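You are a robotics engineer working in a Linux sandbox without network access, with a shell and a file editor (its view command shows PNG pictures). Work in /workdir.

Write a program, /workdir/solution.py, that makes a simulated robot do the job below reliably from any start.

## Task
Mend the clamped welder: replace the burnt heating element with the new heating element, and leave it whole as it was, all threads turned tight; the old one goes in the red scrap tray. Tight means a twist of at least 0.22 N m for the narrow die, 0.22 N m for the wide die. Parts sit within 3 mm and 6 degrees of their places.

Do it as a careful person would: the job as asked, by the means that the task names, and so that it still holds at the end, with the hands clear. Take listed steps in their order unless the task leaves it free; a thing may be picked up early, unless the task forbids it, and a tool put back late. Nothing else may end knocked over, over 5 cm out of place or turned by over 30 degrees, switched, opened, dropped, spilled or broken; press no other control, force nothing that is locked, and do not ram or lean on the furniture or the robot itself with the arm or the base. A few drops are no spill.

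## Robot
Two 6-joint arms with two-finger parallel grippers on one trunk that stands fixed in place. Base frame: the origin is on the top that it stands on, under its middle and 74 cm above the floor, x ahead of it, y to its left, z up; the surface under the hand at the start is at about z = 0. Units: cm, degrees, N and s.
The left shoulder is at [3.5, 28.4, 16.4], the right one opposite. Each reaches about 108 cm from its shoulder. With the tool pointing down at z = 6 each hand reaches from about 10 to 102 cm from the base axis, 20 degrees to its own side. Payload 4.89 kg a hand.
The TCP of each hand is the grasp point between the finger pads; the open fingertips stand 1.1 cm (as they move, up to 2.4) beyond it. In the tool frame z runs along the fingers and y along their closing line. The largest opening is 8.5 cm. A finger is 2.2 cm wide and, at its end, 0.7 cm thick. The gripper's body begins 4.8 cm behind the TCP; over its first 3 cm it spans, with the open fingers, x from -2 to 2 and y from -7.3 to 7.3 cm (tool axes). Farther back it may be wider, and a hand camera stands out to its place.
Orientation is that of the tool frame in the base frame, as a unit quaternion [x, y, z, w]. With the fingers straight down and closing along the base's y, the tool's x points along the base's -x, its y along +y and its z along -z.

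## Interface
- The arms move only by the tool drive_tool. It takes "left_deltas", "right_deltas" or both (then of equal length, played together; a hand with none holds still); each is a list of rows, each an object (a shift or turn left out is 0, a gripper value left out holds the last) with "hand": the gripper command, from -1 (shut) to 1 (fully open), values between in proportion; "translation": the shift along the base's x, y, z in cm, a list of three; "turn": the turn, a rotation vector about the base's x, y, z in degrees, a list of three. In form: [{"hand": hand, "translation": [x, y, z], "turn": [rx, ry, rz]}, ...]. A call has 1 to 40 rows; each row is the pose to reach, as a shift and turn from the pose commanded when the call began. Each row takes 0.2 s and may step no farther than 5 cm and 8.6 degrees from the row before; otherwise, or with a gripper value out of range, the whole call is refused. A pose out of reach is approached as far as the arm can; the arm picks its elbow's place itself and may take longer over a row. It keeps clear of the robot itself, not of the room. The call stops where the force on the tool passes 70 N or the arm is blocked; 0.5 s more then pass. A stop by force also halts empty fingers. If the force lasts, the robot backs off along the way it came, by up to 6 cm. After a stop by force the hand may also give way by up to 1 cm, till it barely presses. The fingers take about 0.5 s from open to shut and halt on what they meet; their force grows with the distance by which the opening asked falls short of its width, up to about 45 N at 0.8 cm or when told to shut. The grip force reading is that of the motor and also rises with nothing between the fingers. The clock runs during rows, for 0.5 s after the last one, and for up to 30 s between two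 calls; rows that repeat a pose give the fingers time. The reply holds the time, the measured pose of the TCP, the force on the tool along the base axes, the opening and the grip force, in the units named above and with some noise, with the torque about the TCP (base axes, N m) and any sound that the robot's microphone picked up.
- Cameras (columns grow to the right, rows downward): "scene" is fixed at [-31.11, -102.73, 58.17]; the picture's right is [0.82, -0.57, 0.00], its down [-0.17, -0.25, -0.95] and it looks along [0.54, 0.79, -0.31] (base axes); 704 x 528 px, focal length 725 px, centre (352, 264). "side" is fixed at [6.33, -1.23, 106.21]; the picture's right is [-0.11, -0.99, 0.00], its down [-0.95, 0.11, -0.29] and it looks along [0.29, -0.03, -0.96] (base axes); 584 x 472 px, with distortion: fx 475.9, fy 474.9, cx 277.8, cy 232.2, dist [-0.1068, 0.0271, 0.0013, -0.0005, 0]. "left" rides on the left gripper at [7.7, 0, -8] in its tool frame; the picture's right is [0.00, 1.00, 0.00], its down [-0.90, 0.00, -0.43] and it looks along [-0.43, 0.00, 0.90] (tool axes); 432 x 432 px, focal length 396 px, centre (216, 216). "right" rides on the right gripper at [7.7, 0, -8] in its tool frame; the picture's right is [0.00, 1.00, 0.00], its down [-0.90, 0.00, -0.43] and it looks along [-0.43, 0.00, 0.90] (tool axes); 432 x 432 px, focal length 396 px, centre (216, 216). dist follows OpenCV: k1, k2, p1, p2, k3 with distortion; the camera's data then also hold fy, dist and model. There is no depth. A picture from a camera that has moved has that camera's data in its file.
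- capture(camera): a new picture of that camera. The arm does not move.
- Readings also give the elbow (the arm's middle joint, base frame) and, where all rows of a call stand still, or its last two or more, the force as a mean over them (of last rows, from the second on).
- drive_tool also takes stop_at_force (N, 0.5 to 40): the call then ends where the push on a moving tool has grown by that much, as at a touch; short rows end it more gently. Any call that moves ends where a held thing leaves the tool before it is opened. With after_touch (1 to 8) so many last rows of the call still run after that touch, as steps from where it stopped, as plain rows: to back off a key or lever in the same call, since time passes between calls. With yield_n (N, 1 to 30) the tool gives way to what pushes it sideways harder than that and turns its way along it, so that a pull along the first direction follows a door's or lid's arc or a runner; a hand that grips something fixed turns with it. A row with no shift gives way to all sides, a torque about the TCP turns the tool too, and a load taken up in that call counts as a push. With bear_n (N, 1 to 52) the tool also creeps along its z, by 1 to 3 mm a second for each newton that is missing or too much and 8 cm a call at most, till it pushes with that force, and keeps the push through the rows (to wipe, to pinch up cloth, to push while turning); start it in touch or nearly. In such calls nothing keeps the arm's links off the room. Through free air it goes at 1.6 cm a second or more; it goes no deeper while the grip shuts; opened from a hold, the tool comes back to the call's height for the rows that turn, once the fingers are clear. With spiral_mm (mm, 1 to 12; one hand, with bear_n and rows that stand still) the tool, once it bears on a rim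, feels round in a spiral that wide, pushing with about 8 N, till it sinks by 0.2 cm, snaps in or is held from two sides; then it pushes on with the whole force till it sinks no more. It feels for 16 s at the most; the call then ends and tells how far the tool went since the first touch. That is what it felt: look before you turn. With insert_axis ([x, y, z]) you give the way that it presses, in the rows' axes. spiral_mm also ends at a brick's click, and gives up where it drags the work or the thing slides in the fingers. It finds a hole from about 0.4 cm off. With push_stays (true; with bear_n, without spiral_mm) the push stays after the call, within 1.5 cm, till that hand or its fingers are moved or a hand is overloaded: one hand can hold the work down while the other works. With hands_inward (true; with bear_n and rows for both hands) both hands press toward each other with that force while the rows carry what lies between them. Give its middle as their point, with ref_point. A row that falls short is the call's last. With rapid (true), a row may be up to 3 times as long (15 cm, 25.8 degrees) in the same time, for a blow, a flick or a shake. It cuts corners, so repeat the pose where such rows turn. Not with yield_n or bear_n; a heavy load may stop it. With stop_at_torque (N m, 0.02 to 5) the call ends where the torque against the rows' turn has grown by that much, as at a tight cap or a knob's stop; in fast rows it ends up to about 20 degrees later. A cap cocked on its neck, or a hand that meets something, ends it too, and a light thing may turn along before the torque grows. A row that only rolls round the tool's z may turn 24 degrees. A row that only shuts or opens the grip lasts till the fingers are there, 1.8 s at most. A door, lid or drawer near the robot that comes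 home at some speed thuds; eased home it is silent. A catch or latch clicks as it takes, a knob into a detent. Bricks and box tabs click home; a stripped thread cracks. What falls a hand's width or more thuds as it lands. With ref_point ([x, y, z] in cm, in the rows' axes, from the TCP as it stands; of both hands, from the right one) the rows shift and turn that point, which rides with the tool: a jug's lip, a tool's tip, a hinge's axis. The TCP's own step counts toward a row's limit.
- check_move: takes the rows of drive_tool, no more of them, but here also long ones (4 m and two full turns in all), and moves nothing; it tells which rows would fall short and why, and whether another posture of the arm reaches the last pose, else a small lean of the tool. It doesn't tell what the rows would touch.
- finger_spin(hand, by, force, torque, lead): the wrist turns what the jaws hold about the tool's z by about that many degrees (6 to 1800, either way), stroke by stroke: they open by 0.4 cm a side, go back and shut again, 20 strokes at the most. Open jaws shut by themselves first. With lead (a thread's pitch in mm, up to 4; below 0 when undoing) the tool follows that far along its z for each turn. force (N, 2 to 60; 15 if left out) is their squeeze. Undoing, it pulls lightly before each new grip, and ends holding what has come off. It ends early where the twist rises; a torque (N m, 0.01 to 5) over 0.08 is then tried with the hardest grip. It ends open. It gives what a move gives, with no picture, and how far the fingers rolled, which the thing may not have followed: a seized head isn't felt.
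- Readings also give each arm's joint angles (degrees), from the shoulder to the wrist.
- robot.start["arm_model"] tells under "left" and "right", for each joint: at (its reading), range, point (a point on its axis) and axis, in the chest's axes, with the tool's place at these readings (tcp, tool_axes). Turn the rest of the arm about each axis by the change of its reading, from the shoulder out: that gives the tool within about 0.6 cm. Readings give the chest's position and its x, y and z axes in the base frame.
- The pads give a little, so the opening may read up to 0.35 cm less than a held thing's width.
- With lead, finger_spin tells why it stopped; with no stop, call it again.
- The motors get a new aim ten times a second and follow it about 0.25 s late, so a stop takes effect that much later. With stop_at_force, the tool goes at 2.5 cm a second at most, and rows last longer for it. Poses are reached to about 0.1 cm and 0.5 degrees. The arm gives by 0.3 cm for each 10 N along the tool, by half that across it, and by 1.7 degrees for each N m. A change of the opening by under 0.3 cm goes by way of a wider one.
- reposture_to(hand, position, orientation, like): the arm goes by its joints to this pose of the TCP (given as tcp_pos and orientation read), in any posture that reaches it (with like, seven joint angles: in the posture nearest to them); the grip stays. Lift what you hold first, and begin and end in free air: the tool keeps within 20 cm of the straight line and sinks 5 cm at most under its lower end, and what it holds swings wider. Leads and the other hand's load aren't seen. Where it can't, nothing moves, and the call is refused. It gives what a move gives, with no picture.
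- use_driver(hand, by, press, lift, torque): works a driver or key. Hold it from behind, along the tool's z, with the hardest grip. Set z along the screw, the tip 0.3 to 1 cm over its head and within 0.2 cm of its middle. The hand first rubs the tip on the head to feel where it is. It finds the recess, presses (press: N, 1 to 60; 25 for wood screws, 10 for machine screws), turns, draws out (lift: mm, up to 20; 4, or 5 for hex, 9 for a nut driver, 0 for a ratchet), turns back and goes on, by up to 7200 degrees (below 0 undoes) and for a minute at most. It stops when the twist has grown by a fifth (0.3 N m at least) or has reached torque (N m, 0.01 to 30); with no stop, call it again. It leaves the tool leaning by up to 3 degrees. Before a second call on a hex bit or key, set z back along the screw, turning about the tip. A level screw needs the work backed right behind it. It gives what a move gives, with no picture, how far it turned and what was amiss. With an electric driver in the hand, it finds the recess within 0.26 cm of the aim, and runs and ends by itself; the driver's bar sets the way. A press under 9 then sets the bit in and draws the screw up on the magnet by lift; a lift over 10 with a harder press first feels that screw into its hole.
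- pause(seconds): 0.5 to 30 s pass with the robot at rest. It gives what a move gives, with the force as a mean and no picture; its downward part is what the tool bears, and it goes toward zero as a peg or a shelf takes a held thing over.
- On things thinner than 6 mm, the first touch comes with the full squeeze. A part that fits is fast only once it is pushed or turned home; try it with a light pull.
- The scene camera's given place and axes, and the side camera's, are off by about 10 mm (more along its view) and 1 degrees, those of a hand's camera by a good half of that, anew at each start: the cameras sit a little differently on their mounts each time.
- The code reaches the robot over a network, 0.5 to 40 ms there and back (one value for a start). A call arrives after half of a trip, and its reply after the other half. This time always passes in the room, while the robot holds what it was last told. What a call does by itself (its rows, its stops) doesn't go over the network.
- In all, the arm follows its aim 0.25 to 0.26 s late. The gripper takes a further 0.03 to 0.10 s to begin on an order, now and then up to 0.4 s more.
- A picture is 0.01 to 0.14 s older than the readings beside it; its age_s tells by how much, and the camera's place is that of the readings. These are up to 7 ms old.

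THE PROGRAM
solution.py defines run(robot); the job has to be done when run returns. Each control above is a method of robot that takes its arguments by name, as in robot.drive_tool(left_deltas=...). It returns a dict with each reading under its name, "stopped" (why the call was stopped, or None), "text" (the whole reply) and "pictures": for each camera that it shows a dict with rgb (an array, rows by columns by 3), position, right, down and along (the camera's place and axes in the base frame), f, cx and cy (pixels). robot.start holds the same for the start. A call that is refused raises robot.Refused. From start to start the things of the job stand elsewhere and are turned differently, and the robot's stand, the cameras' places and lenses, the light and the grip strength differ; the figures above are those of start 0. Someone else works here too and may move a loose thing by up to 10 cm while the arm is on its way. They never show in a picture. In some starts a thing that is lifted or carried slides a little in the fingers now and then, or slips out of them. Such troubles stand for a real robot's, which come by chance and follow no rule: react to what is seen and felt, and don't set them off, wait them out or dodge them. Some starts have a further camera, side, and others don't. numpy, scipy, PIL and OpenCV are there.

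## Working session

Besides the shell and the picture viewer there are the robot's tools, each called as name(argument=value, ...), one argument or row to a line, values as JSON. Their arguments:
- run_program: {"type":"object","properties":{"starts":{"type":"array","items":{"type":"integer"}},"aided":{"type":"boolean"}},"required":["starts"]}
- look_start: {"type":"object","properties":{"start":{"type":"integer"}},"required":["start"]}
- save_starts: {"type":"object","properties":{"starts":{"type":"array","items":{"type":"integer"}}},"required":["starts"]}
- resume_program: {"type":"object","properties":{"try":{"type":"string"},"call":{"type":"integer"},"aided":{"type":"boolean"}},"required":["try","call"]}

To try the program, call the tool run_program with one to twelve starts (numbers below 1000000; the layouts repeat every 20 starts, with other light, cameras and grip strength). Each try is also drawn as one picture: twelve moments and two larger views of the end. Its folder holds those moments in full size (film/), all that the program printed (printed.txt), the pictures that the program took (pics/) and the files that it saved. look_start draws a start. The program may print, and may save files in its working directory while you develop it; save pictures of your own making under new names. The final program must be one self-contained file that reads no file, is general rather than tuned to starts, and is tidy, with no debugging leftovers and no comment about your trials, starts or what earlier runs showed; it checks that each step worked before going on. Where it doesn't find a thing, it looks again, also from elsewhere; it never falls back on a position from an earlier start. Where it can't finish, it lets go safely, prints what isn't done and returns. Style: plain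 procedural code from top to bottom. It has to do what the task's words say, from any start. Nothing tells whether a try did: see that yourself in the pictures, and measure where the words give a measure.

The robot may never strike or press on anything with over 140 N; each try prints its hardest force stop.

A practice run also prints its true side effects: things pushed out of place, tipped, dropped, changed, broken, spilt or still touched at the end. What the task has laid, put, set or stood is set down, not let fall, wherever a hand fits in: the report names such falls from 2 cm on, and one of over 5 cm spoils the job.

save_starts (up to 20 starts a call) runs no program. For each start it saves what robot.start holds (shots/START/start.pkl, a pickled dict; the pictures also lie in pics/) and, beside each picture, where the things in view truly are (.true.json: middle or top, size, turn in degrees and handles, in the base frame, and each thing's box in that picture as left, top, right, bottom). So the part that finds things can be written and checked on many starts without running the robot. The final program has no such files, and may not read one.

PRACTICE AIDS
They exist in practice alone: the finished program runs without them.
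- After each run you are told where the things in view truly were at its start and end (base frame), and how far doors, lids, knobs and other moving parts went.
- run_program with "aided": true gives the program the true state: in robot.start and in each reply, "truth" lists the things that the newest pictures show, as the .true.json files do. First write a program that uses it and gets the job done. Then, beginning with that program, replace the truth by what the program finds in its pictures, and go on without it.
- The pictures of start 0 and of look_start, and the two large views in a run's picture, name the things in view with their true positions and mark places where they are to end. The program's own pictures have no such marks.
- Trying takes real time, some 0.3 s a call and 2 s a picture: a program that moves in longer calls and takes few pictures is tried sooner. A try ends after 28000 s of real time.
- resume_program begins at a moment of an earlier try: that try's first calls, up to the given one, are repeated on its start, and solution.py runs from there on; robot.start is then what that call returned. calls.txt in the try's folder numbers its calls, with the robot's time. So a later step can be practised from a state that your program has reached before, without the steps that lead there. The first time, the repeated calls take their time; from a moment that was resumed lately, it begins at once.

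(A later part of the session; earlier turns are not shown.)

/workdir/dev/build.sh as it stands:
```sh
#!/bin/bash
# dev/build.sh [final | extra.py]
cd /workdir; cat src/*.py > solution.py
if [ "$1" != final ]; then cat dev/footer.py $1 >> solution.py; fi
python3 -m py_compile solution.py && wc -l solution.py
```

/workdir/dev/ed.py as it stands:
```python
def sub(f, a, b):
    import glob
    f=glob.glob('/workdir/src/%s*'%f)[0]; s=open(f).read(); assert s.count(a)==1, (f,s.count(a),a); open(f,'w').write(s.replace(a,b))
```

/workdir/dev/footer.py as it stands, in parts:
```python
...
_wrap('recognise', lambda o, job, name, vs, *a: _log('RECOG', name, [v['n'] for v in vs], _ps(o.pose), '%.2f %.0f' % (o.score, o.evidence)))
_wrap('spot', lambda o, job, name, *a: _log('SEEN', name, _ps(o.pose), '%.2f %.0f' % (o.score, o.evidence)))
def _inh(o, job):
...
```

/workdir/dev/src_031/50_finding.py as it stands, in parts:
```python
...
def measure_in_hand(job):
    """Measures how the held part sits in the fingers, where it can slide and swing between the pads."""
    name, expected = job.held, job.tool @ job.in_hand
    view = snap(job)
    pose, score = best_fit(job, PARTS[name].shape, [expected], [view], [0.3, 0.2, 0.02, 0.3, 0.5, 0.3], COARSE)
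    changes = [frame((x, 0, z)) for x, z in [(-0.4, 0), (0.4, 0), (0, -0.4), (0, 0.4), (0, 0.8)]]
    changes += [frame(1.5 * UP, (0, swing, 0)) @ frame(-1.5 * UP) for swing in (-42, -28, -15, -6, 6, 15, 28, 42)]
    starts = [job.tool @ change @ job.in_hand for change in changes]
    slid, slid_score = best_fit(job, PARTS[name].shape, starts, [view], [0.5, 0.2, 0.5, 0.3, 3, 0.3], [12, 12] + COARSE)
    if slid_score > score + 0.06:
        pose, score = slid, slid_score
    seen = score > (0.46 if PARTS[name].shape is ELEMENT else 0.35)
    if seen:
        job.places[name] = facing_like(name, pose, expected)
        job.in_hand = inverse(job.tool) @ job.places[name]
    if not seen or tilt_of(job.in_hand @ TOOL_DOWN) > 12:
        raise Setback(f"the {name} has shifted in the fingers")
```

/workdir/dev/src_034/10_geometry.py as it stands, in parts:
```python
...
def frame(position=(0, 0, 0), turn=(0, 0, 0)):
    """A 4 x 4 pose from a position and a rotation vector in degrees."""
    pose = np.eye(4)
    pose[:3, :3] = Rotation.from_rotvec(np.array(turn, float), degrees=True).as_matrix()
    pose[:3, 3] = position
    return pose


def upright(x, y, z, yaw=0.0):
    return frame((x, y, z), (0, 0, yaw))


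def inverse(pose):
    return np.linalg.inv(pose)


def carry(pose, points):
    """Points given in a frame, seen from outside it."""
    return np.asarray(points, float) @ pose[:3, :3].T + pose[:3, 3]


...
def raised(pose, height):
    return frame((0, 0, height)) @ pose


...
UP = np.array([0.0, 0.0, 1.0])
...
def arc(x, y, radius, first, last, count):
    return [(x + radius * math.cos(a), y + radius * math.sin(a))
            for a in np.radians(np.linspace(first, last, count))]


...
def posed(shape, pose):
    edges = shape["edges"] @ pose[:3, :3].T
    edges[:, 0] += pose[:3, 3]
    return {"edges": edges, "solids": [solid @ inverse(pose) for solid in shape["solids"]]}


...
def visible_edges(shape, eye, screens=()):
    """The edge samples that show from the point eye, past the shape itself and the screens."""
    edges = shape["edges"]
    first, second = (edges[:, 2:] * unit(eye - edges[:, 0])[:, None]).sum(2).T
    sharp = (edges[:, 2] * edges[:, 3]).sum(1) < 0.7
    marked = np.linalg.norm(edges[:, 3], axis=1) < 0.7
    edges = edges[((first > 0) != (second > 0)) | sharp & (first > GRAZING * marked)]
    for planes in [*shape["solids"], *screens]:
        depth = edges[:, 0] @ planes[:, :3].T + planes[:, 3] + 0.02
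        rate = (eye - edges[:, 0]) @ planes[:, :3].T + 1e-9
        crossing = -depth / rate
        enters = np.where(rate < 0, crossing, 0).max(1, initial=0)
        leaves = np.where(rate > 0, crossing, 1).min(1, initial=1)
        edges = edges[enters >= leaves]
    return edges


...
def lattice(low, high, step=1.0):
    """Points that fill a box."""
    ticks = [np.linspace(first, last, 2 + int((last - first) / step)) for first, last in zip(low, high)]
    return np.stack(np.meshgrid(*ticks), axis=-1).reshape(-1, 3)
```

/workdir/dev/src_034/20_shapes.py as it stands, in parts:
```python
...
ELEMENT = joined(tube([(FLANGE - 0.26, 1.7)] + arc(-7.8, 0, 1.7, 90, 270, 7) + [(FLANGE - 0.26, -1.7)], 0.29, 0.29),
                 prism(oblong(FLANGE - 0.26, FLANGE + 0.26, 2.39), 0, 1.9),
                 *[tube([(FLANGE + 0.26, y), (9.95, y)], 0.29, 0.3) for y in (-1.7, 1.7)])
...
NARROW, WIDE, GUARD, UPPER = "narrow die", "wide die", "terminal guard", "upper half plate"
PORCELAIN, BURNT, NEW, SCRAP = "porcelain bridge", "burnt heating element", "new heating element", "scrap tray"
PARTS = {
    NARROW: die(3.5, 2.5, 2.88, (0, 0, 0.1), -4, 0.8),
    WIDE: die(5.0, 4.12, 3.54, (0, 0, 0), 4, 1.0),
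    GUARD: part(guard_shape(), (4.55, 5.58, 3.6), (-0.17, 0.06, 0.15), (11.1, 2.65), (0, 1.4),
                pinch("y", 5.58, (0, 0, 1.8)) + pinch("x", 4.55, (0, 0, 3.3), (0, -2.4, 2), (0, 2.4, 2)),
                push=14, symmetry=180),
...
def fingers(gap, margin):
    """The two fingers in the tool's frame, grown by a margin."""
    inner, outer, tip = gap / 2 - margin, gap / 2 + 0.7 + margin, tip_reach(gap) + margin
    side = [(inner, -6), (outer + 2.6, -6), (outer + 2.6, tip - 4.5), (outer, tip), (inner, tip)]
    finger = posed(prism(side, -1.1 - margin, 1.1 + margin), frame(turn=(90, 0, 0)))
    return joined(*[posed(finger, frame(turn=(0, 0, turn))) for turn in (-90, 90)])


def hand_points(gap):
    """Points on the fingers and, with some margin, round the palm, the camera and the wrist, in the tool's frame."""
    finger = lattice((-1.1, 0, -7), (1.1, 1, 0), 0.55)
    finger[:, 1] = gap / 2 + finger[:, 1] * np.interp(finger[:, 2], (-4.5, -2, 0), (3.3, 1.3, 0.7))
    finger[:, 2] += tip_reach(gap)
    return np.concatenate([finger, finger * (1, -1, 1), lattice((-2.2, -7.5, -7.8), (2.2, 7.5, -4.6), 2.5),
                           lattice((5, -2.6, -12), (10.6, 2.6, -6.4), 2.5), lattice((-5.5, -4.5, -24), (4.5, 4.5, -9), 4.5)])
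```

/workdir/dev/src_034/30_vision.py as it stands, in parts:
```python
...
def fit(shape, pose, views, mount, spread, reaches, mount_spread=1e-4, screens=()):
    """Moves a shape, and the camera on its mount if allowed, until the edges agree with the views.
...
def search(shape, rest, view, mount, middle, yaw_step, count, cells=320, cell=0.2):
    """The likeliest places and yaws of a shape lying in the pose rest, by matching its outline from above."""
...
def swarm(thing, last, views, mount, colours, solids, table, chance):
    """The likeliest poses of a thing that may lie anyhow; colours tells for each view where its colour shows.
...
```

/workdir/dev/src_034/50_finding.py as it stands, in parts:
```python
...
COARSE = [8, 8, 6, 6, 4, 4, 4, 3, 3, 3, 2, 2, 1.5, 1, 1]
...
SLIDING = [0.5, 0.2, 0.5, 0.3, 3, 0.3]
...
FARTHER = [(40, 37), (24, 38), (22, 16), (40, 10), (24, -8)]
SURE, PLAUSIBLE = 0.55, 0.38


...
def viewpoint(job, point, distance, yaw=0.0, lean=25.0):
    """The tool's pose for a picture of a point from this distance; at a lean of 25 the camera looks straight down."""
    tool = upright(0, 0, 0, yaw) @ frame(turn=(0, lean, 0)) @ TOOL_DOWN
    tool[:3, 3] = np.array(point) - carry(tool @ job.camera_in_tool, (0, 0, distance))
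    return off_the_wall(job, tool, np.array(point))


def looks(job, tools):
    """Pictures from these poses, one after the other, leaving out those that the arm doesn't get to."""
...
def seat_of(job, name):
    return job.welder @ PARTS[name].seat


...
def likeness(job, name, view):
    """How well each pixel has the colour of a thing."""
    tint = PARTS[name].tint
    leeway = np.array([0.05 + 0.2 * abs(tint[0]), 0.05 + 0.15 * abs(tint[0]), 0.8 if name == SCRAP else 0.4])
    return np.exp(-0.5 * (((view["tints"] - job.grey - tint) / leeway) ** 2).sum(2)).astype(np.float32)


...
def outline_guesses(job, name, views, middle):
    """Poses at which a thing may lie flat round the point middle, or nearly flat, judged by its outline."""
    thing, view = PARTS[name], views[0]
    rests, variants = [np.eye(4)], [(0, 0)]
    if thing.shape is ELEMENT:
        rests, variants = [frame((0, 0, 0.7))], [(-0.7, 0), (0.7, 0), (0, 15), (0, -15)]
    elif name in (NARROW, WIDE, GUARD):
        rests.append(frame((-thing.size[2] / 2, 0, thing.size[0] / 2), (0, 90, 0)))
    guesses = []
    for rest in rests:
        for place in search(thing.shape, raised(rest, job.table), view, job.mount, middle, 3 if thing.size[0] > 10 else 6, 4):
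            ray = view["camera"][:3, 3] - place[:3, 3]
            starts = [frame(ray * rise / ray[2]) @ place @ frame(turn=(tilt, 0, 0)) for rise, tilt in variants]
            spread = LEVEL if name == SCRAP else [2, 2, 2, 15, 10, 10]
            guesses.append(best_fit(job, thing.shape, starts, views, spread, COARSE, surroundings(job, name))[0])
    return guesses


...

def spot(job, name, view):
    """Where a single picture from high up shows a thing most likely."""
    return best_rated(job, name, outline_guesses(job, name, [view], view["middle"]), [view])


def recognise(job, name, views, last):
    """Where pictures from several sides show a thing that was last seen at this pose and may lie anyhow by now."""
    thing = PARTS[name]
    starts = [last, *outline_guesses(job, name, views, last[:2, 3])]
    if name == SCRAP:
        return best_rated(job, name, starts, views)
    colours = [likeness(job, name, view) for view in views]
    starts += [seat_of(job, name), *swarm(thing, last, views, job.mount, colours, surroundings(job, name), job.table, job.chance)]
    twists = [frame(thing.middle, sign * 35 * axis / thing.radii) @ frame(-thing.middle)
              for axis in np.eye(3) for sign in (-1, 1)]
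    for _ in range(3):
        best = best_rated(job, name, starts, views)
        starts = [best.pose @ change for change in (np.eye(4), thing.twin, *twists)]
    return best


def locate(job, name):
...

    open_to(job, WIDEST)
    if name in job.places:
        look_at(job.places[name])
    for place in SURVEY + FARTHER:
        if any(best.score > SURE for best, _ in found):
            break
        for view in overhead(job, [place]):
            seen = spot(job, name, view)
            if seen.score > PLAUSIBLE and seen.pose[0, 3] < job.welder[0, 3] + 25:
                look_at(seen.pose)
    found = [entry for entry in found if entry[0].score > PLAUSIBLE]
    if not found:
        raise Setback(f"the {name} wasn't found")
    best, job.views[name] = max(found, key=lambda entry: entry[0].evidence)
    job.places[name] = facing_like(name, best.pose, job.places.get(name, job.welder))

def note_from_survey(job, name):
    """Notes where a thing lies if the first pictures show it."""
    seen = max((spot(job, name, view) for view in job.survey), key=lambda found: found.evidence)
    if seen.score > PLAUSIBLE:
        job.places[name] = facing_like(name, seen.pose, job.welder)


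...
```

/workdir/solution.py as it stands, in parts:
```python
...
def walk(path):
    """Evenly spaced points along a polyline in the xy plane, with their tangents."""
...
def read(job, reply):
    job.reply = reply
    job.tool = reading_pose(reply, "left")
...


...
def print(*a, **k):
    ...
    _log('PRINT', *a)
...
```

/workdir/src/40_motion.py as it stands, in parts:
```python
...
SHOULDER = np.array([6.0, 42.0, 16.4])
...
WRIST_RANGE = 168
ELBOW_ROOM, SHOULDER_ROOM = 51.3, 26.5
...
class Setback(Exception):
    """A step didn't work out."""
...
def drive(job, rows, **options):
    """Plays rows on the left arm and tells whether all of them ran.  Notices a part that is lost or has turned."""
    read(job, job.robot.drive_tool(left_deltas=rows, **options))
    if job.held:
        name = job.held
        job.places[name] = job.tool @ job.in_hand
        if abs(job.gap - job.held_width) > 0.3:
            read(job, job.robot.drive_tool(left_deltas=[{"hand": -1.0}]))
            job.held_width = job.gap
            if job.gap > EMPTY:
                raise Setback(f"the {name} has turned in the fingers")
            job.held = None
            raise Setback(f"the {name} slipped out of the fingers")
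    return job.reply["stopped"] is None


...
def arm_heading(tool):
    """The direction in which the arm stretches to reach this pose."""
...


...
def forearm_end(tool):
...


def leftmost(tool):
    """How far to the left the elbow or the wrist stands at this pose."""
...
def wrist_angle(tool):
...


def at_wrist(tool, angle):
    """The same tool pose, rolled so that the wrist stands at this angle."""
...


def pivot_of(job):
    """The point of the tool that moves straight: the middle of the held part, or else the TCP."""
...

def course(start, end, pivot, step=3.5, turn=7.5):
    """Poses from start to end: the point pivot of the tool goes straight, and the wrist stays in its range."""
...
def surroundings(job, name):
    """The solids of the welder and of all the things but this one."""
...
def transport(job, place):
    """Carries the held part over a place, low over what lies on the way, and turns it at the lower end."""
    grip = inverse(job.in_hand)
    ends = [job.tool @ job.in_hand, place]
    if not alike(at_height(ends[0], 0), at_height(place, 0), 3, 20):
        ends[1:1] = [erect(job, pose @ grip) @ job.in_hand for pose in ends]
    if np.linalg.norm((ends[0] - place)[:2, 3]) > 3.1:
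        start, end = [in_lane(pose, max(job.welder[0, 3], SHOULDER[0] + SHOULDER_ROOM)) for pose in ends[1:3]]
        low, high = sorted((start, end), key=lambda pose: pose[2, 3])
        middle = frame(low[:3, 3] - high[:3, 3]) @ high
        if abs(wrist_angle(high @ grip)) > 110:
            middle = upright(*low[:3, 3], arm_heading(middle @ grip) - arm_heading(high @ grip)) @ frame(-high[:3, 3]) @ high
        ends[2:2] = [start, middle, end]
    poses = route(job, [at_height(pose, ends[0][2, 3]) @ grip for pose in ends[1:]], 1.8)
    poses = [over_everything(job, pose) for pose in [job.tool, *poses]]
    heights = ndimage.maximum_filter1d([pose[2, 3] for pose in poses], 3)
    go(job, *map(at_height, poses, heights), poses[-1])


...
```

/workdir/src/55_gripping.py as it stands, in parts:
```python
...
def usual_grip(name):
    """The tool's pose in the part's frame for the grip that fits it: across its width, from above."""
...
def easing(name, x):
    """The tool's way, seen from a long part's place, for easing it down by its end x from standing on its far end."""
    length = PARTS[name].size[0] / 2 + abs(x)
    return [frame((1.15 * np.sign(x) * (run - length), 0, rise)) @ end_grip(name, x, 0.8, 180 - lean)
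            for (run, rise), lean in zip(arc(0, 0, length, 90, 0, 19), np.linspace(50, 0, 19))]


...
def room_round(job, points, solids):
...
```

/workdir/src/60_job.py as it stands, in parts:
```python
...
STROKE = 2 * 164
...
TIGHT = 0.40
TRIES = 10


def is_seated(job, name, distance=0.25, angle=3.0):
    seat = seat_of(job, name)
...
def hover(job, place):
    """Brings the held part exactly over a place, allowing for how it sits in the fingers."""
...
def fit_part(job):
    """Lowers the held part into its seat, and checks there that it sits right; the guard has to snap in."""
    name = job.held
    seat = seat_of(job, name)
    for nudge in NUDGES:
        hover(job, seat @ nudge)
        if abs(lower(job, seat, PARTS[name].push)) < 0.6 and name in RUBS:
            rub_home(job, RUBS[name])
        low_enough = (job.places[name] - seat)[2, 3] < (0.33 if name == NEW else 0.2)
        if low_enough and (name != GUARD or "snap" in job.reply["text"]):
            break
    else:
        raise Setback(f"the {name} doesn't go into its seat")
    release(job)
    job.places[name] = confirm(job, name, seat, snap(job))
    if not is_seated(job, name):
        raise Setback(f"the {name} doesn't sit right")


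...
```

```bash
cd /workdir; dev/build.sh final; awk 'length>120{print FILENAME": "FNR": "length": "$0}' src/*.py; python3 - <<'EOF'
import ast,re,collections
s=open('/workdir/solution.py').read(); t=ast.parse(s)
names=collections.Counter(n.id for n in ast.walk(t) if isinstance(n,ast.Name) and isinstance(n.ctx,ast.Load))
defs=[n.name for n in t.body if isinstance(n,(ast.FunctionDef,ast.ClassDef))]
for n in t.body:
    if isinstance(n,ast.Assign):
        defs+=[x.id for x in ast.walk(n.targets[0]) if isinstance(x,ast.Name)]
    if isinstance(n,(ast.Import,ast.ImportFrom)): defs+=[a.asname or a.name for a in n.names]
print('unused',[d for d in defs if not names[d]])
import builtins
for f in t.body:
    if isinstance(f,ast.FunctionDef):
        st={x.id for x in ast.walk(f) if isinstance(x,ast.Name) and isinstance(x.ctx,ast.Store)}|{a.arg for x in ast.walk(f) if isinstance(x,ast.arguments) for a in x.args+([x.vararg] if x.vararg else [])+([x.kwarg] if x.kwarg else [])}|{x.name for x in ast.walk(f) if isinstance(x,(ast.FunctionDef,ast.ExceptHandler)) and x is not f and x.name}
        ld={x.id for x in ast.walk(f) if isinstance(x,ast.Name) and isinstance(x.ctx,ast.Load)}
        u=st-ld-{'_'}; und=ld-st-set(defs)-set(dir(builtins)); sh=st&set(defs)
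        if u or und or sh: print(f.name,'unused',u,'undefined',und,'shadows',sh)
EOF
```

```text
1671 solution.py
src/20_shapes.py: 39: 121:     """Pairs of opposite faces that the fingers can close on: a frame between them whose y is the axis, and the width."""
src/20_shapes.py: 119: 125:                            lattice((5, -2.6, -12), (10.6, 2.6, -6.4), 2.5), lattice((-5.5, -4.5, -24), (4.5, 4.5, -9), 4.5)])
src/30_vision.py: 35: 121:             "fingers": posed(fingers(gap, 0.2), tool), "open": np.pad(np.ones(np.array(rgb.shape[:2]) - 6, np.uint8), 3)}
src/40_motion.py: 126: 123:     poses = [pose for start, end in zip([job.tool, *targets], targets) for pose in course(start, end, pivot_of(job), step)]
src/40_motion.py: 211: 125:             middle = upright(*low[:3, 3], arm_heading(middle @ grip) - arm_heading(high @ grip)) @ frame(-high[:3, 3]) @ high
src/40_motion.py: 222: 127:     return (math.dist((x, y), SHOULDER[:2]) > (19 if z > job.table + 35 else SHOULDER_ROOM - 3) and math.hypot(x, y / 1.6) > 12
src/40_motion.py: 224: 122:             and x < job.welder[0, 3] + min(27, 0.75 * (z - job.table)) and leftmost(tool) < job.welder[1, 3] + ELBOW_ROOM)
src/50_finding.py: 65: 123:         sides = [(8, 0, 25), (-3, 0, 0), (0, 90, 0), (6, 45, 20), (5, -90, 0), (2, -160, 15), (-2, -90, -15), (7, -90, 25)]
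src/50_finding.py: 101: 122:     return name == BURNT and (np.abs(carry(inverse(job.places[SCRAP]) @ pose, PARTS[name].skin)) < (12.3, 4.8, 2.8)).all()
src/50_finding.py: 127: 126:         for place in search(thing.shape, raised(rest, job.table), view, job.mount, middle, 3 if thing.size[0] > 10 else 6, 4):
src/50_finding.py: 168: 130:     starts += [seat_of(job, name), *swarm(thing, last, views, job.mount, colours, surroundings(job, name), job.table, job.chance)]
src/50_finding.py: 236: 125:     fits = [fit(shape, job.tool @ change @ job.in_hand, [view], job.mount, SLIDING, [12, 12] + COARSE) for change in changes]
src/55_gripping.py: 161: 121:             free = room_round(job, hand, solids + shape["solids"]) > 0.08 and room_round(job, hand + push, solids) > 0.08
src/55_gripping.py: 170: 126:     points = np.r_[carry(job.places[job.held], PARTS[job.held].shape["edges"][::5, 0]), carry(job.tool, hand_points(job.gap))]
src/55_gripping.py: 176: 124:     return min([0.5 * UP] + [(x, y, 0.5) for radius in (1, 2, 3, 4, 5) for x, y in arc(0, 0, radius, 0, 330, 12)], key=cost)
src/60_job.py: 99: 121:     """Lowers the held part, slowly at the last, until it bears on something.  Returns how far over the place that is."""
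src/60_job.py: 165: 121: NUDGES = [frame((x, y, 0)) for x, y in [(0, 0), (0, 0), (-0.1, 0), (0.1, 0), (0, 0.08), (0, -0.08), (-0.2, 0), (0.2, 0)]]
unused []
visible_edges unused set() undefined set() shadows {'rate'}
outline_guesses unused set() undefined set() shadows {'rests'}
easing unused set() undefined set() shadows {'run'}
free_spot unused set() undefined set() shadows {'spot'}
```

```bash
cd /workdir; grep -l "efused" runs/0[23]*/log.txt runs/0[23]*/printed.txt 2>/dev/null | head; cat > /tmp/e.py <<'EOF'
exec(open('/workdir/dev/ed.py').read())
sub('10','''        rate = (eye - edges[:, 0]) @ planes[:, :3].T + 1e-9
        crossing = -depth / rate
        enters = np.where(rate < 0, crossing, 0).max(1, initial=0)
        leaves = np.where(rate > 0, crossing, 1).min(1, initial=1)
''','''        slope = (eye - edges[:, 0]) @ planes[:, :3].T + 1e-9
        crossing = -depth / slope
        enters = np.where(slope < 0, crossing, 0).max(1, initial=0)
        leaves = np.where(slope > 0, crossing, 1).min(1, initial=1)
''')
sub('20','"""Pairs of opposite faces that the fingers can close on: a frame between them whose y is the axis, and the width."""',
 '"""Pairs of opposite faces for the fingers: a frame between them whose y is the axis, and the width."""')
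sub('20','''    return np.concatenate([finger, finger * (1, -1, 1), lattice((-2.2, -7.5, -7.8), (2.2, 7.5, -4.6), 2.5),
                           lattice((5, -2.6, -12), (10.6, 2.6, -6.4), 2.5), lattice((-5.5, -4.5, -24), (4.5, 4.5, -9), 4.5)])
''','''    palm = lattice((-2.2, -7.5, -7.8), (2.2, 7.5, -4.6), 2.5)
    camera = lattice((5, -2.6, -12), (10.6, 2.6, -6.4), 2.5)
    wrist = lattice((-5.5, -4.5, -24), (4.5, 4.5, -9), 4.5)
    return np.concatenate([finger, finger * (1, -1, 1), palm, camera, wrist])
''')
sub('30','''            "fingers": posed(fingers(gap, 0.2), tool), "open": np.pad(np.ones(np.array(rgb.shape[:2]) - 6, np.uint8), 3)}
''','''            "fingers": posed(fingers(gap, 0.2), tool),
            "open": np.pad(np.ones(np.array(rgb.shape[:2]) - 6, np.uint8), 3)}
''')
sub('40','''    poses = [pose for start, end in zip([job.tool, *targets], targets) for pose in course(start, end, pivot_of(job), step)]
''','''    legs = zip([job.tool, *targets], targets)
    poses = [pose for start, end in legs for pose in course(start, end, pivot_of(job), step)]
''')
sub('40','''        middle = frame(low[:3, 3] - high[:3, 3]) @ high
        if abs(wrist_angle(high @ grip)) > 110:
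            middle = upright(*low[:3, 3], arm_heading(middle @ grip) - arm_heading(high @ grip)) @ frame(-high[:3, 3]) @ high
''','''        middle = frame(low[:3, 3] - high[:3, 3]) @ high
        if abs(wrist_angle(high @ grip)) > 110:
            swing = arm_heading(middle @ grip) - arm_heading(high @ grip)
            middle = upright(*low[:3, 3], swing) @ frame(-high[:3, 3]) @ high
''')
sub('40','''    return (math.dist((x, y), SHOULDER[:2]) > (19 if z > job.table + 35 else SHOULDER_ROOM - 3) and math.hypot(x, y / 1.6) > 12
            and abs(wrist_angle(tool)) < WRIST_RANGE and min(z, forearm_end(tool)[2]) > job.table + 15
            and x < job.welder[0, 3] + min(27, 0.75 * (z - job.table)) and leftmost(tool) < job.welder[1, 3] + ELBOW_ROOM)
''','''    return (abs(wrist_angle(tool)) < WRIST_RANGE
            and min(z, forearm_end(tool)[2]) > job.table + 15
            and x < job.welder[0, 3] + min(27, 0.75 * (z - job.table))
            and leftmost(tool) < job.welder[1, 3] + ELBOW_ROOM
            and math.dist((x, y), SHOULDER[:2]) > (19 if z > job.table + 35 else SHOULDER_ROOM - 3)
            and math.hypot(x, y / 1.6) > 12)
''')
sub('40','''    read(job, job.robot.drive_tool(left_deltas=rows, **options))
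    if job.held:
''','''    try:
        read(job, job.robot.drive_tool(left_deltas=rows, **options))
    except job.robot.Refused as refusal:
        raise Setback(f"a move was refused ({refusal})") from refusal
    if job.held:
''')
sub('50','''        sides = [(8, 0, 25), (-3, 0, 0), (0, 90, 0), (6, 45, 20), (5, -90, 0), (2, -160, 15), (-2, -90, -15), (7, -90, 25)]
        views = list(looks(job, [viewpoint(job, carry(rough, (x, 0, 5)), 25, yaw, lean) for x, yaw, lean in sides]))
''','''        views = list(looks(job, [viewpoint(job, carry(rough, (x, 0, 5)), 25, yaw, lean) for x, yaw, lean in SIDES]))
''')
sub('50','''SURE, PLAUSIBLE = 0.55, 0.38
''','''SIDES = [(8, 0, 25), (-3, 0, 0), (0, 90, 0), (6, 45, 20), (5, -90, 0), (2, -160, 15), (-2, -90, -15), (7, -90, 25)]
SURE, PLAUSIBLE = 0.55, 0.38
''')
sub('50','''    return name == BURNT and (np.abs(carry(inverse(job.places[SCRAP]) @ pose, PARTS[name].skin)) < (12.3, 4.8, 2.8)).all()
''','''    if name != BURNT or SCRAP not in job.places:
        return False
    return (np.abs(carry(inverse(job.places[SCRAP]) @ pose, PARTS[name].skin)) < (12.3, 4.8, 2.8)).all()
''')
sub('50','''    rests, variants = [np.eye(4)], [(0, 0)]
    if thing.shape is ELEMENT:
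        rests, variants = [frame((0, 0, 0.7))], [(-0.7, 0), (0.7, 0), (0, 15), (0, -15)]
    elif name in (NARROW, WIDE, GUARD):
        rests.append(frame((-thing.size[2] / 2, 0, thing.size[0] / 2), (0, 90, 0)))
    guesses = []
    for rest in rests:
        for place in search(thing.shape, raised(rest, job.table), view, job.mount, middle, 3 if thing.size[0] > 10 else 6, 4):
''','''    postures, variants = [np.eye(4)], [(0, 0)]
    if thing.shape is ELEMENT:
        postures, variants = [frame((0, 0, 0.7))], [(-0.7, 0), (0.7, 0), (0, 15), (0, -15)]
    elif name in (NARROW, WIDE, GUARD):
        postures.append(frame((-thing.size[2] / 2, 0, thing.size[0] / 2), (0, 90, 0)))
    guesses, yaw_step = [], 3 if thing.size[0] > 10 else 6
    for posture in postures:
        for place in search(thing.shape, raised(posture, job.table), view, job.mount, middle, yaw_step, 4):
''')
sub('50','''    colours = [likeness(job, name, view) for view in views]
    starts += [seat_of(job, name), *swarm(thing, last, views, job.mount, colours, surroundings(job, name), job.table, job.chance)]
''','''    colours, solids = [likeness(job, name, view) for view in views], surroundings(job, name)
    starts += [seat_of(job, name), *swarm(thing, last, views, job.mount, colours, solids, job.table, job.chance)]
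''')
sub('50','''    fits = [fit(shape, job.tool @ change @ job.in_hand, [view], job.mount, SLIDING, [12, 12] + COARSE) for change in changes]
''','''    starts = [job.tool @ change @ job.in_hand for change in changes]
    fits = [fit(shape, start, [view], job.mount, SLIDING, [12, 12] + COARSE) for start in starts]
''')
sub('50','def spot(job','def sight(job'); sub('50','seen = spot(job','seen = sight(job'); sub('50','max((spot(job','max((sight(job')
sub('55','''            free = room_round(job, hand, solids + shape["solids"]) > 0.08 and room_round(job, hand + push, solids) > 0.08
            if free and reachable''','''            room = min(room_round(job, hand, solids + shape["solids"]), room_round(job, hand + push, solids))
            if room > 0.08 and reachable''')
sub('55','''    points = np.r_[carry(job.places[job.held], PARTS[job.held].shape["edges"][::5, 0]), carry(job.tool, hand_points(job.gap))]
''','''    load = carry(job.places[job.held], PARTS[job.held].shape["edges"][::5, 0])
    points = np.r_[load, carry(job.tool, hand_points(job.gap))]
''')
sub('55','''    return min([0.5 * UP] + [(x, y, 0.5) for radius in (1, 2, 3, 4, 5) for x, y in arc(0, 0, radius, 0, 330, 12)], key=cost)
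''','''    slides = [(x, y, 0.5) for radius in (1, 2, 3, 4, 5) for x, y in arc(0, 0, radius, 0, 330, 12)]
    return min([0.5 * UP, *slides], key=cost)
''')
sub('55','(run - length)','(along - length)'); sub('55','for (run, rise), lean','for (along, rise), lean')
sub('60','"""Lowers the held part, slowly at the last, until it bears on something.  Returns how far over the place that is."""','"""Lowers the held part, slowly at the last, until it bears on something.  Returns its height over the place."""')
sub('60','''NUDGES = [frame((x, y, 0)) for x, y in [(0, 0), (0, 0), (-0.1, 0), (0.1, 0), (0, 0.08), (0, -0.08), (-0.2, 0), (0.2, 0)]]
RUBS = {NEW: 7, UPPER: 12}


''','')
sub('60','''TRIES = 10
''','''TRIES = 10
NUDGES = [(0, 0), (0, 0), (-0.1, 0), (0.1, 0), (0, 0.08), (0, -0.08), (-0.2, 0), (0.2, 0)]
RUBS = {NEW: 7, UPPER: 12}
''')
sub('60','''    for nudge in NUDGES:
        hover(job, seat @ nudge)
''','''    for x, y in NUDGES:
        hover(job, seat @ upright(x, y, 0))
''')
sub('60','''    for nudge in NUDGES:
        hover(job, at_wrist(seat @ nudge @ usual_grip(name), STROKE / 2) @ inverse(usual_grip(name)))
''','''    for x, y in NUDGES:
        hover(job, at_wrist(seat @ upright(x, y, 0) @ usual_grip(name), STROKE / 2) @ inverse(usual_grip(name)))
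''')
EOF
python3 /tmp/e.py; sed -i "s/_wrap('spot'/_wrap('sight'/" dev/footer.py; awk 'length>120{print FILENAME": "FNR": "length": "$0}' src/*.py; dev/build.sh final; cp -r src dev/src_042
```

```text
1685 solution.py
```

run_program(
  starts=[200,201,202,203,204,205,206,207,208,209,210,211],
  aided=false,
)

```text
start 200: the program ran to its end; ended at 858 s after 492 calls; force stops 0; side effects: none; picture: runs/042_start200/film.png
truly, at the start (base frame, cm): new heating element middle [47.5, -4.2, 0.9], turned -87.0 degrees; upper half plate middle [38.2, -3.0, 4.8], turned -90.0 degrees; terminal guard middle [38.2, -14.1, 4.4], turned -90.0 degrees; narrow die middle [38.2, 1.0, 6.9], turned -90.0 degrees; wide die middle [38.2, -7.0, 7.2], turned -90.0 degrees; red scrap tray top [28.7, 21.5, 0.4], turned -90.0 degrees; leaflet middle [63.1, -2.0, 13.3], turned -90.0 degrees
truly, at the end (base frame, cm): new heating element middle [38.2, -5.4, 4.7], turned -90.0 degrees; upper half plate middle [38.2, -3.0, 4.8], turned -90.0 degrees; terminal guard middle [38.2, -14.1, 4.4], turned -90.0 degrees; narrow die middle [38.2, 1.0, 6.8], turned 22.0 degrees; wide die middle [38.2, -7.0, 7.2], turned 31.0 degrees; burnt heating element middle [28.7, 21.3, 1.3], turned -90.0 degrees; red scrap tray top [28.7, 21.5, 0.4], turned -90.0 degrees; leaflet middle [63.1, -2.0, 13.3], turned -90.0 degrees; red scrap tray middle [28.7, 21.5, 1.1], turned -90.0 degrees
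wide die: tight at 0.46 N m
narrow die: tight at 0.62 N m
The welder is mended.

start 201: the program ran to its end; ended at 1113 s after 630 calls; force stops 0; side effects: none; picture: runs/042_start201/film.png
truly, at the start (base frame, cm): new heating element middle [46.0, 13.9, 1.2], turned -84.0 degrees; upper half plate middle [38.2, -3.0, 4.8], turned -90.0 degrees; terminal guard middle [38.2, -14.1, 4.4], turned -90.0 degrees; narrow die middle [38.2, 1.0, 6.9], turned -90.0 degrees; wide die middle [38.2, -7.0, 7.2], turned -90.0 degrees; red scrap tray top [31.2, 19.1, 0.4], turned -84.0 degrees; leaflet middle [62.3, -9.3, 13.3], turned -89.0 degrees; red scrap tray middle [31.2, 19.1, 1.1], turned -84.0 degrees
truly, at the end (base frame, cm): new heating element middle [38.2, -5.4, 4.7], turned -90.0 degrees; upper half plate middle [38.2, -3.1, 4.8], turned -90.0 degrees; terminal guard middle [38.2, -14.1, 4.4], turned -90.0 degrees; narrow die middle [38.2, 1.0, 6.8], turned 27.0 degrees; wide die middle [38.2, -7.0, 7.2], turned 29.0 degrees; burnt heating element middle [31.2, 19.0, 1.3], turned -84.0 degrees; red scrap tray top [31.2, 19.1, 0.4], turned -84.0 degrees; leaflet middle [62.3, -9.3, 13.3], turned -89.0 degrees; red scrap tray middle [31.2, 19.1, 1.1], turned -84.0 degrees
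setback: the burnt heating element slipped out of the fingers
setback: the fingers didn't close on the porcelain bridge
wide die: tight at 0.42 N m
narrow die: tight at 0.51 N m
The welder is mended.

start 202: the program ran to its end; ended at 854 s after 472 calls; force stops 0; side effects: none; picture: runs/042_start202/film.png
truly, at the start (base frame, cm): new heating element middle [44.0, 18.2, 1.8], turned -95.0 degrees; upper half plate middle [38.2, -3.0, 4.8], turned -90.0 degrees; terminal guard middle [38.2, -14.1, 4.4], turned -90.0 degrees; narrow die middle [38.2, 1.0, 6.9], turned -90.0 degrees; wide die middle [38.2, -7.0, 7.2], turned -90.0 degrees; red scrap tray top [28.7, 21.5, 0.4], turned -90.0 degrees; leaflet middle [61.6, -3.3, 13.3], turned -90.0 degrees; red scrap tray middle [28.7, 21.5, 1.1], turned -90.0 degrees
truly, at the end (base frame, cm): upper half plate middle [38.2, -3.1, 4.8], turned -90.0 degrees; terminal guard middle [38.2, -14.1, 4.4], turned -90.0 degrees; narrow die middle [38.2, 1.0, 6.8], turned 31.0 degrees; wide die middle [38.2, -7.0, 7.2], turned 30.0 degrees; burnt heating element middle [28.8, 21.5, 1.3], turned -90.0 degrees; red scrap tray top [28.7, 21.5, 0.4], turned -90.0 degrees; leaflet middle [61.6, -3.3, 13.3], turned -90.0 degrees; red scrap tray middle [28.7, 21.5, 1.1], turned -90.0 degrees
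wide die: tight at 0.45 N m
narrow die: tight at 0.49 N m
The welder is mended.

start 203: the program ran to its end; ended at 849 s after 486 calls; force stops 0; side effects: none; picture: runs/042_start203/film.png
truly, at the start (base frame, cm): new heating element middle [43.1, 31.1, 2.1], turned 84.0 degrees; upper half plate middle [38.2, 2.0, 4.8], turned -90.0 degrees; terminal guard middle [38.2, -9.1, 4.4], turned -90.0 degrees; narrow die middle [38.2, 6.0, 6.9], turned -90.0 degrees; wide die middle [38.2, -2.0, 7.2], turned -90.0 degrees; red scrap tray top [28.7, 26.5, 0.4], turned -90.0 degrees; leaflet middle [57.2, -3.8, 13.3], turned -92.0 degrees; red scrap tray middle [28.7, 26.5, 1.1], turned -90.0 degrees
truly, at the end (base frame, cm): new heating element middle [38.2, -0.3, 4.7], turned -90.0 degrees; upper half plate middle [38.2, 2.0, 4.8], turned -90.0 degrees; terminal guard middle [38.2, -9.1, 4.4], turned -90.0 degrees; narrow die middle [38.2, 6.0, 6.9], turned 33.0 degrees; wide die middle [38.2, -2.0, 7.2], turned 34.0 degrees; burnt heating element middle [28.6, 26.5, 1.3], turned -90.0 degrees; red scrap tray top [28.7, 26.5, 0.4], turned -90.0 degrees; leaflet middle [57.2, -3.8, 13.3], turned -92.0 degrees; red scrap tray middle [28.7, 26.5, 1.1], turned -90.0 degrees
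wide die: tight at 0.57 N m
narrow die: tight at 0.43 N m
The welder is mended.

start 204: the program ran to its end; ended at 928 s after 520 calls; force stops 0; side effects: none; picture: runs/042_start204/film.png
truly, at the start (base frame, cm): new heating element middle [42.6, 16.8, 1.9], turned 68.0 degrees; upper half plate middle [38.2, -3.0, 4.8], turned -90.0 degrees; terminal guard middle [38.2, -14.1, 4.4], turned -90.0 degrees; narrow die middle [38.2, 1.0, 6.9], turned -90.0 degrees; wide die middle [38.2, -7.0, 7.2], turned -90.0 degrees; red scrap tray top [28.7, 21.5, 0.4], turned -90.0 degrees; leaflet middle [61.3, -0.7, 13.3], turned -91.0 degrees
truly, at the end (base frame, cm): new heating element middle [38.2, -5.3, 4.7], turned -90.0 degrees; upper half plate middle [38.3, -3.1, 4.8], turned -90.0 degrees; terminal guard middle [38.2, -14.1, 4.4], turned -90.0 degrees; narrow die middle [38.2, 1.0, 6.8], turned 28.0 degrees; wide die middle [38.2, -7.0, 7.2], turned 25.0 degrees; burnt heating element middle [28.8, 21.6, 1.3], turned -90.0 degrees; red scrap tray top [28.7, 21.5, 0.4], turned -90.0 degrees; leaflet middle [61.3, -0.7, 13.3], turned -91.0 degrees; red scrap tray middle [28.7, 21.5, 1.1], turned -90.0 degrees
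setback: the fingers didn't close on the terminal guard
wide die: tight at 0.77 N m
narrow die: tight at 0.48 N m
The welder is mended.

start 205: the program ran to its end; ended at 865 s after 488 calls; force stops 0; side effects: none; picture: runs/042_start205/film.png
truly, at the start (base frame, cm): new heating element middle [45.5, 32.1, 1.8], turned -72.0 degrees; upper half plate middle [38.2, 7.0, 4.8], turned -90.0 degrees; terminal guard middle [38.2, -4.1, 4.4], turned -90.0 degrees; narrow die middle [38.2, 11.0, 6.9], turned -90.0 degrees; wide die middle [38.2, 3.0, 7.2], turned -90.0 degrees; red scrap tray top [28.7, 31.5, 0.4], turned -90.0 degrees; leaflet middle [58.2, -3.1, 13.3], turned -88.0 degrees; red scrap tray middle [28.7, 31.5, 1.1], turned -90.0 degrees
truly, at the end (base frame, cm): new heating element middle [38.2, 4.6, 4.7], turned -90.0 degrees; upper half plate middle [38.2, 6.9, 4.8], turned -90.0 degrees; terminal guard middle [38.2, -4.1, 4.4], turned -90.0 degrees; narrow die middle [38.2, 11.0, 6.9], turned 37.0 degrees; wide die middle [38.2, 3.0, 7.2], turned 31.0 degrees; burnt heating element middle [28.7, 31.3, 1.3], turned -90.0 degrees; red scrap tray top [28.7, 31.5, 0.4], turned -90.0 degrees; leaflet middle [58.2, -3.1, 13.3], turned -88.0 degrees; red scrap tray middle [28.7, 31.5, 1.1], turned -90.0 degrees
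wide die: tight at 0.69 N m
narrow die: tight at 0.41 N m
The welder is mended.

start 206: the program ran to its end; ended at 865 s after 485 calls; force stops 0; side effects: none; picture: runs/042_start206/film.png
truly, at the start (base frame, cm): new heating element middle [41.9, 20.6, 1.7], turned 109.0 degrees; upper half plate middle [33.2, 7.0, 4.8], turned -90.0 degrees; terminal guard middle [33.2, -4.1, 4.4], turned -90.0 degrees; narrow die middle [33.2, 11.0, 6.9], turned -90.0 degrees; wide die middle [33.2, 3.0, 7.2], turned -90.0 degrees; red scrap tray top [23.7, 31.5, 0.4], turned -90.0 degrees; leaflet middle [58.1, 8.0, 13.3], turned -90.0 degrees; red scrap tray middle [23.7, 31.5, 1.1], turned -90.0 degrees
truly, at the end (base frame, cm): new heating element middle [33.2, 4.7, 4.7], turned -90.0 degrees; upper half plate middle [33.2, 7.0, 4.8], turned -90.0 degrees; terminal guard middle [33.2, -4.1, 4.4], turned -90.0 degrees; narrow die middle [33.2, 11.0, 6.8], turned 36.0 degrees; wide die middle [33.2, 3.0, 7.2], turned 35.0 degrees; burnt heating element middle [23.7, 31.5, 1.3], turned -90.0 degrees; red scrap tray top [23.7, 31.5, 0.4], turned -90.0 degrees; leaflet middle [58.1, 8.0, 13.3], turned -90.0 degrees; red scrap tray middle [23.7, 31.5, 1.1], turned -90.0 degrees
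wide die: tight at 0.54 N m
narrow die: tight at 0.52 N m
The welder is mended.

start 207: the program ran to its end; ended at 906 s after 492 calls; force stops 0; side effects: none; picture: runs/042_start207/film.png
truly, at the start (base frame, cm): new heating element middle [39.3, 25.8, 1.8], turned -179.0 degrees; upper half plate middle [28.2, -3.0, 4.8], turned -90.0 degrees; terminal guard middle [28.2, -14.1, 4.4], turned -90.0 degrees; narrow die middle [28.2, 1.0, 6.9], turned -90.0 degrees; wide die middle [28.2, -7.0, 7.2], turned -90.0 degrees; red scrap tray top [18.7, 21.5, 0.4], turned -90.0 degrees; leaflet middle [46.9, -4.8, 13.3], turned -91.0 degrees; red scrap tray middle [18.7, 21.5, 1.1], turned -90.0 degrees
truly, at the end (base frame, cm): new heating element middle [28.2, -5.4, 4.7], turned -90.0 degrees; upper half plate middle [28.3, -3.1, 4.8], turned -90.0 degrees; terminal guard middle [28.2, -14.1, 4.4], turned -90.0 degrees; narrow die middle [28.2, 1.0, 6.8], turned 23.0 degrees; wide die middle [28.2, -7.0, 7.2], turned 32.0 degrees; burnt heating element middle [18.6, 21.7, 1.3], turned -90.0 degrees; red scrap tray top [18.7, 21.5, 0.4], turned -90.0 degrees; leaflet middle [47.1, -4.9, 13.3], turned -91.0 degrees; red scrap tray middle [18.7, 21.5, 1.1], turned -90.0 degrees; heater unit middle [8.2, -77.4, 2.4], turned -90.0 degrees
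wide die: tight at 0.46 N m
narrow die: tight at 0.45 N m
The welder is mended.

start 208: the program ran to its end; ended at 842 s after 478 calls; force stops 1, the hardest at 70 N; side effects: none; picture: runs/042_start208/film.png
truly, at the start (base frame, cm): new heating element middle [35.7, 26.7, 2.5], turned -90.0 degrees; upper half plate middle [33.2, 2.0, 4.8], turned -90.0 degrees; terminal guard middle [33.2, -9.1, 4.4], turned -90.0 degrees; narrow die middle [33.2, 6.0, 6.9], turned -90.0 degrees; wide die middle [33.2, -2.0, 7.2], turned -90.0 degrees; red scrap tray top [23.7, 26.5, 0.4], turned -90.0 degrees; leaflet middle [50.8, -7.2, 13.3], turned -87.0 degrees
truly, at the end (base frame, cm): new heating element middle [33.2, -0.4, 4.7], turned -90.0 degrees; upper half plate middle [33.2, 1.9, 4.8], turned -90.0 degrees; terminal guard middle [33.2, -9.1, 4.4], turned -90.0 degrees; narrow die middle [33.2, 6.0, 6.9], turned 36.0 degrees; wide die middle [33.2, -2.0, 7.2], turned 29.0 degrees; burnt heating element middle [23.6, 26.5, 1.3], turned -90.0 degrees; red scrap tray top [23.7, 26.5, 0.4], turned -90.0 degrees; leaflet middle [50.8, -7.2, 13.3], turned -87.0 degrees; red scrap tray middle [23.7, 26.5, 1.1], turned -90.0 degrees
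wide die: tight at 0.48 N m
narrow die: tight at 0.45 N m
The welder is mended.

start 209: the program ran to its end; ended at 1074 s after 584 calls; force stops 0; side effects: none; picture: runs/042_start209/film.png
truly, at the start (base frame, cm): new heating element middle [40.7, 22.7, 1.8], turned -115.0 degrees; upper half plate middle [33.2, -3.0, 4.8], turned -90.0 degrees; terminal guard middle [33.2, -14.1, 4.4], turned -90.0 degrees; narrow die middle [33.2, 1.0, 6.9], turned -90.0 degrees; wide die middle [33.2, -7.0, 7.2], turned -90.0 degrees; red scrap tray top [23.7, 21.5, 0.4], turned -90.0 degrees; leaflet middle [58.1, -2.0, 13.3], turned -90.0 degrees; red scrap tray middle [23.7, 21.5, 1.1], turned -90.0 degrees
truly, at the end (base frame, cm): new heating element middle [33.2, -5.3, 4.7], turned -90.0 degrees; upper half plate middle [33.2, -3.1, 4.8], turned -90.0 degrees; narrow die middle [33.2, 1.0, 6.9], turned 30.0 degrees; wide die middle [33.2, -7.0, 7.2], turned -26.0 degrees; burnt heating element middle [23.8, 20.4, 1.3], turned -90.0 degrees; red scrap tray top [23.7, 21.5, 0.4], turned -90.0 degrees; leaflet middle [58.1, -2.0, 13.3], turned -90.0 degrees; red scrap tray middle [23.7, 21.5, 1.1], turned -90.0 degrees; heater unit middle [13.2, -77.4, 2.4], turned -90.0 degrees
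setback: the burnt heating element slipped out of the fingers
setback: the burnt heating element slipped out of the fingers
wide die: tight at 0.43 N m
narrow die: tight at 0.45 N m
The welder is mended.

start 210: the program ran to its end; ended at 1192 s after 651 calls; force stops 0; side effects: none; picture: runs/042_start210/film.png
truly, at the start (base frame, cm): new heating element middle [43.9, 27.1, 2.0], turned -64.0 degrees; upper half plate middle [38.2, 2.0, 4.8], turned -90.0 degrees; terminal guard middle [38.2, -9.1, 4.4], turned -90.0 degrees; narrow die middle [38.2, 6.0, 6.9], turned -90.0 degrees; wide die middle [38.2, -2.0, 7.2], turned -90.0 degrees; red scrap tray top [28.7, 26.5, 0.4], turned -90.0 degrees; leaflet middle [62.4, 3.7, 13.3], turned -90.0 degrees
truly, at the end (base frame, cm): new heating element middle [38.2, -0.4, 4.7], turned -90.0 degrees; upper half plate middle [38.2, 1.9, 4.8], turned -90.0 degrees; terminal guard middle [38.2, -9.1, 4.4], turned -90.0 degrees; narrow die middle [38.2, 6.0, 6.9], turned 49.0 degrees; wide die middle [38.2, -2.0, 7.2], turned -42.0 degrees; burnt heating element middle [28.6, 26.5, 1.3], turned -90.0 degrees; red scrap tray top [28.7, 26.5, 0.4], turned -90.0 degrees; leaflet middle [62.4, 3.7, 13.3], turned -90.0 degrees; red scrap tray middle [28.7, 26.5, 1.1], turned -90.0 degrees
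setback: the burnt heating element slipped out of the fingers
wide die: tight at 0.42 N m
setback: the narrow die slipped out of the fingers
setback: the narrow die isn't where it was
narrow die: tight at 0.44 N m
The welder is mended.

start 211: the program ran to its end; ended at 1074 s after 590 calls; force stops 0; side effects: none; picture: runs/042_start211/film.png
truly, at the start (base frame, cm): new heating element middle [45.0, 28.5, 1.7], turned -143.0 degrees; upper half plate middle [38.2, -3.0, 4.8], turned -90.0 degrees; terminal guard middle [38.2, -14.1, 4.4], turned -90.0 degrees; narrow die middle [38.2, 1.0, 6.9], turned -90.0 degrees; wide die middle [38.2, -7.0, 7.2], turned -90.0 degrees; burnt heating element middle [38.2, -5.3, 4.7], turned -90.0 degrees; red scrap tray top [28.7, 21.5, 0.4], turned -90.0 degrees; leaflet middle [60.1, -9.1, 13.3], turned -82.0 degrees; red scrap tray middle [28.7, 21.5, 1.1], turned -90.0 degrees
truly, at the end (base frame, cm): new heating element middle [38.2, -5.4, 4.7], turned -90.0 degrees; upper half plate middle [38.2, -3.1, 4.8], turned -90.0 degrees; terminal guard middle [38.2, -14.1, 4.4], turned -90.0 degrees; narrow die middle [38.2, 1.0, 6.8], turned 26.0 degrees; wide die middle [38.2, -7.0, 7.2], turned 26.0 degrees; burnt heating element middle [28.8, 21.7, 1.3], turned -90.0 degrees; red scrap tray top [28.7, 21.5, 0.4], turned -90.0 degrees; leaflet middle [60.1, -9.1, 13.3], turned -82.0 degrees; red scrap tray middle [28.7, 21.5, 1.1], turned -90.0 degrees
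setback: the upper half plate slipped out of the fingers
setback: the upper half plate had to be pushed clear
wide die: tight at 0.44 N m
narrow die: tight at 0.40 N m
The welder is mended.
```

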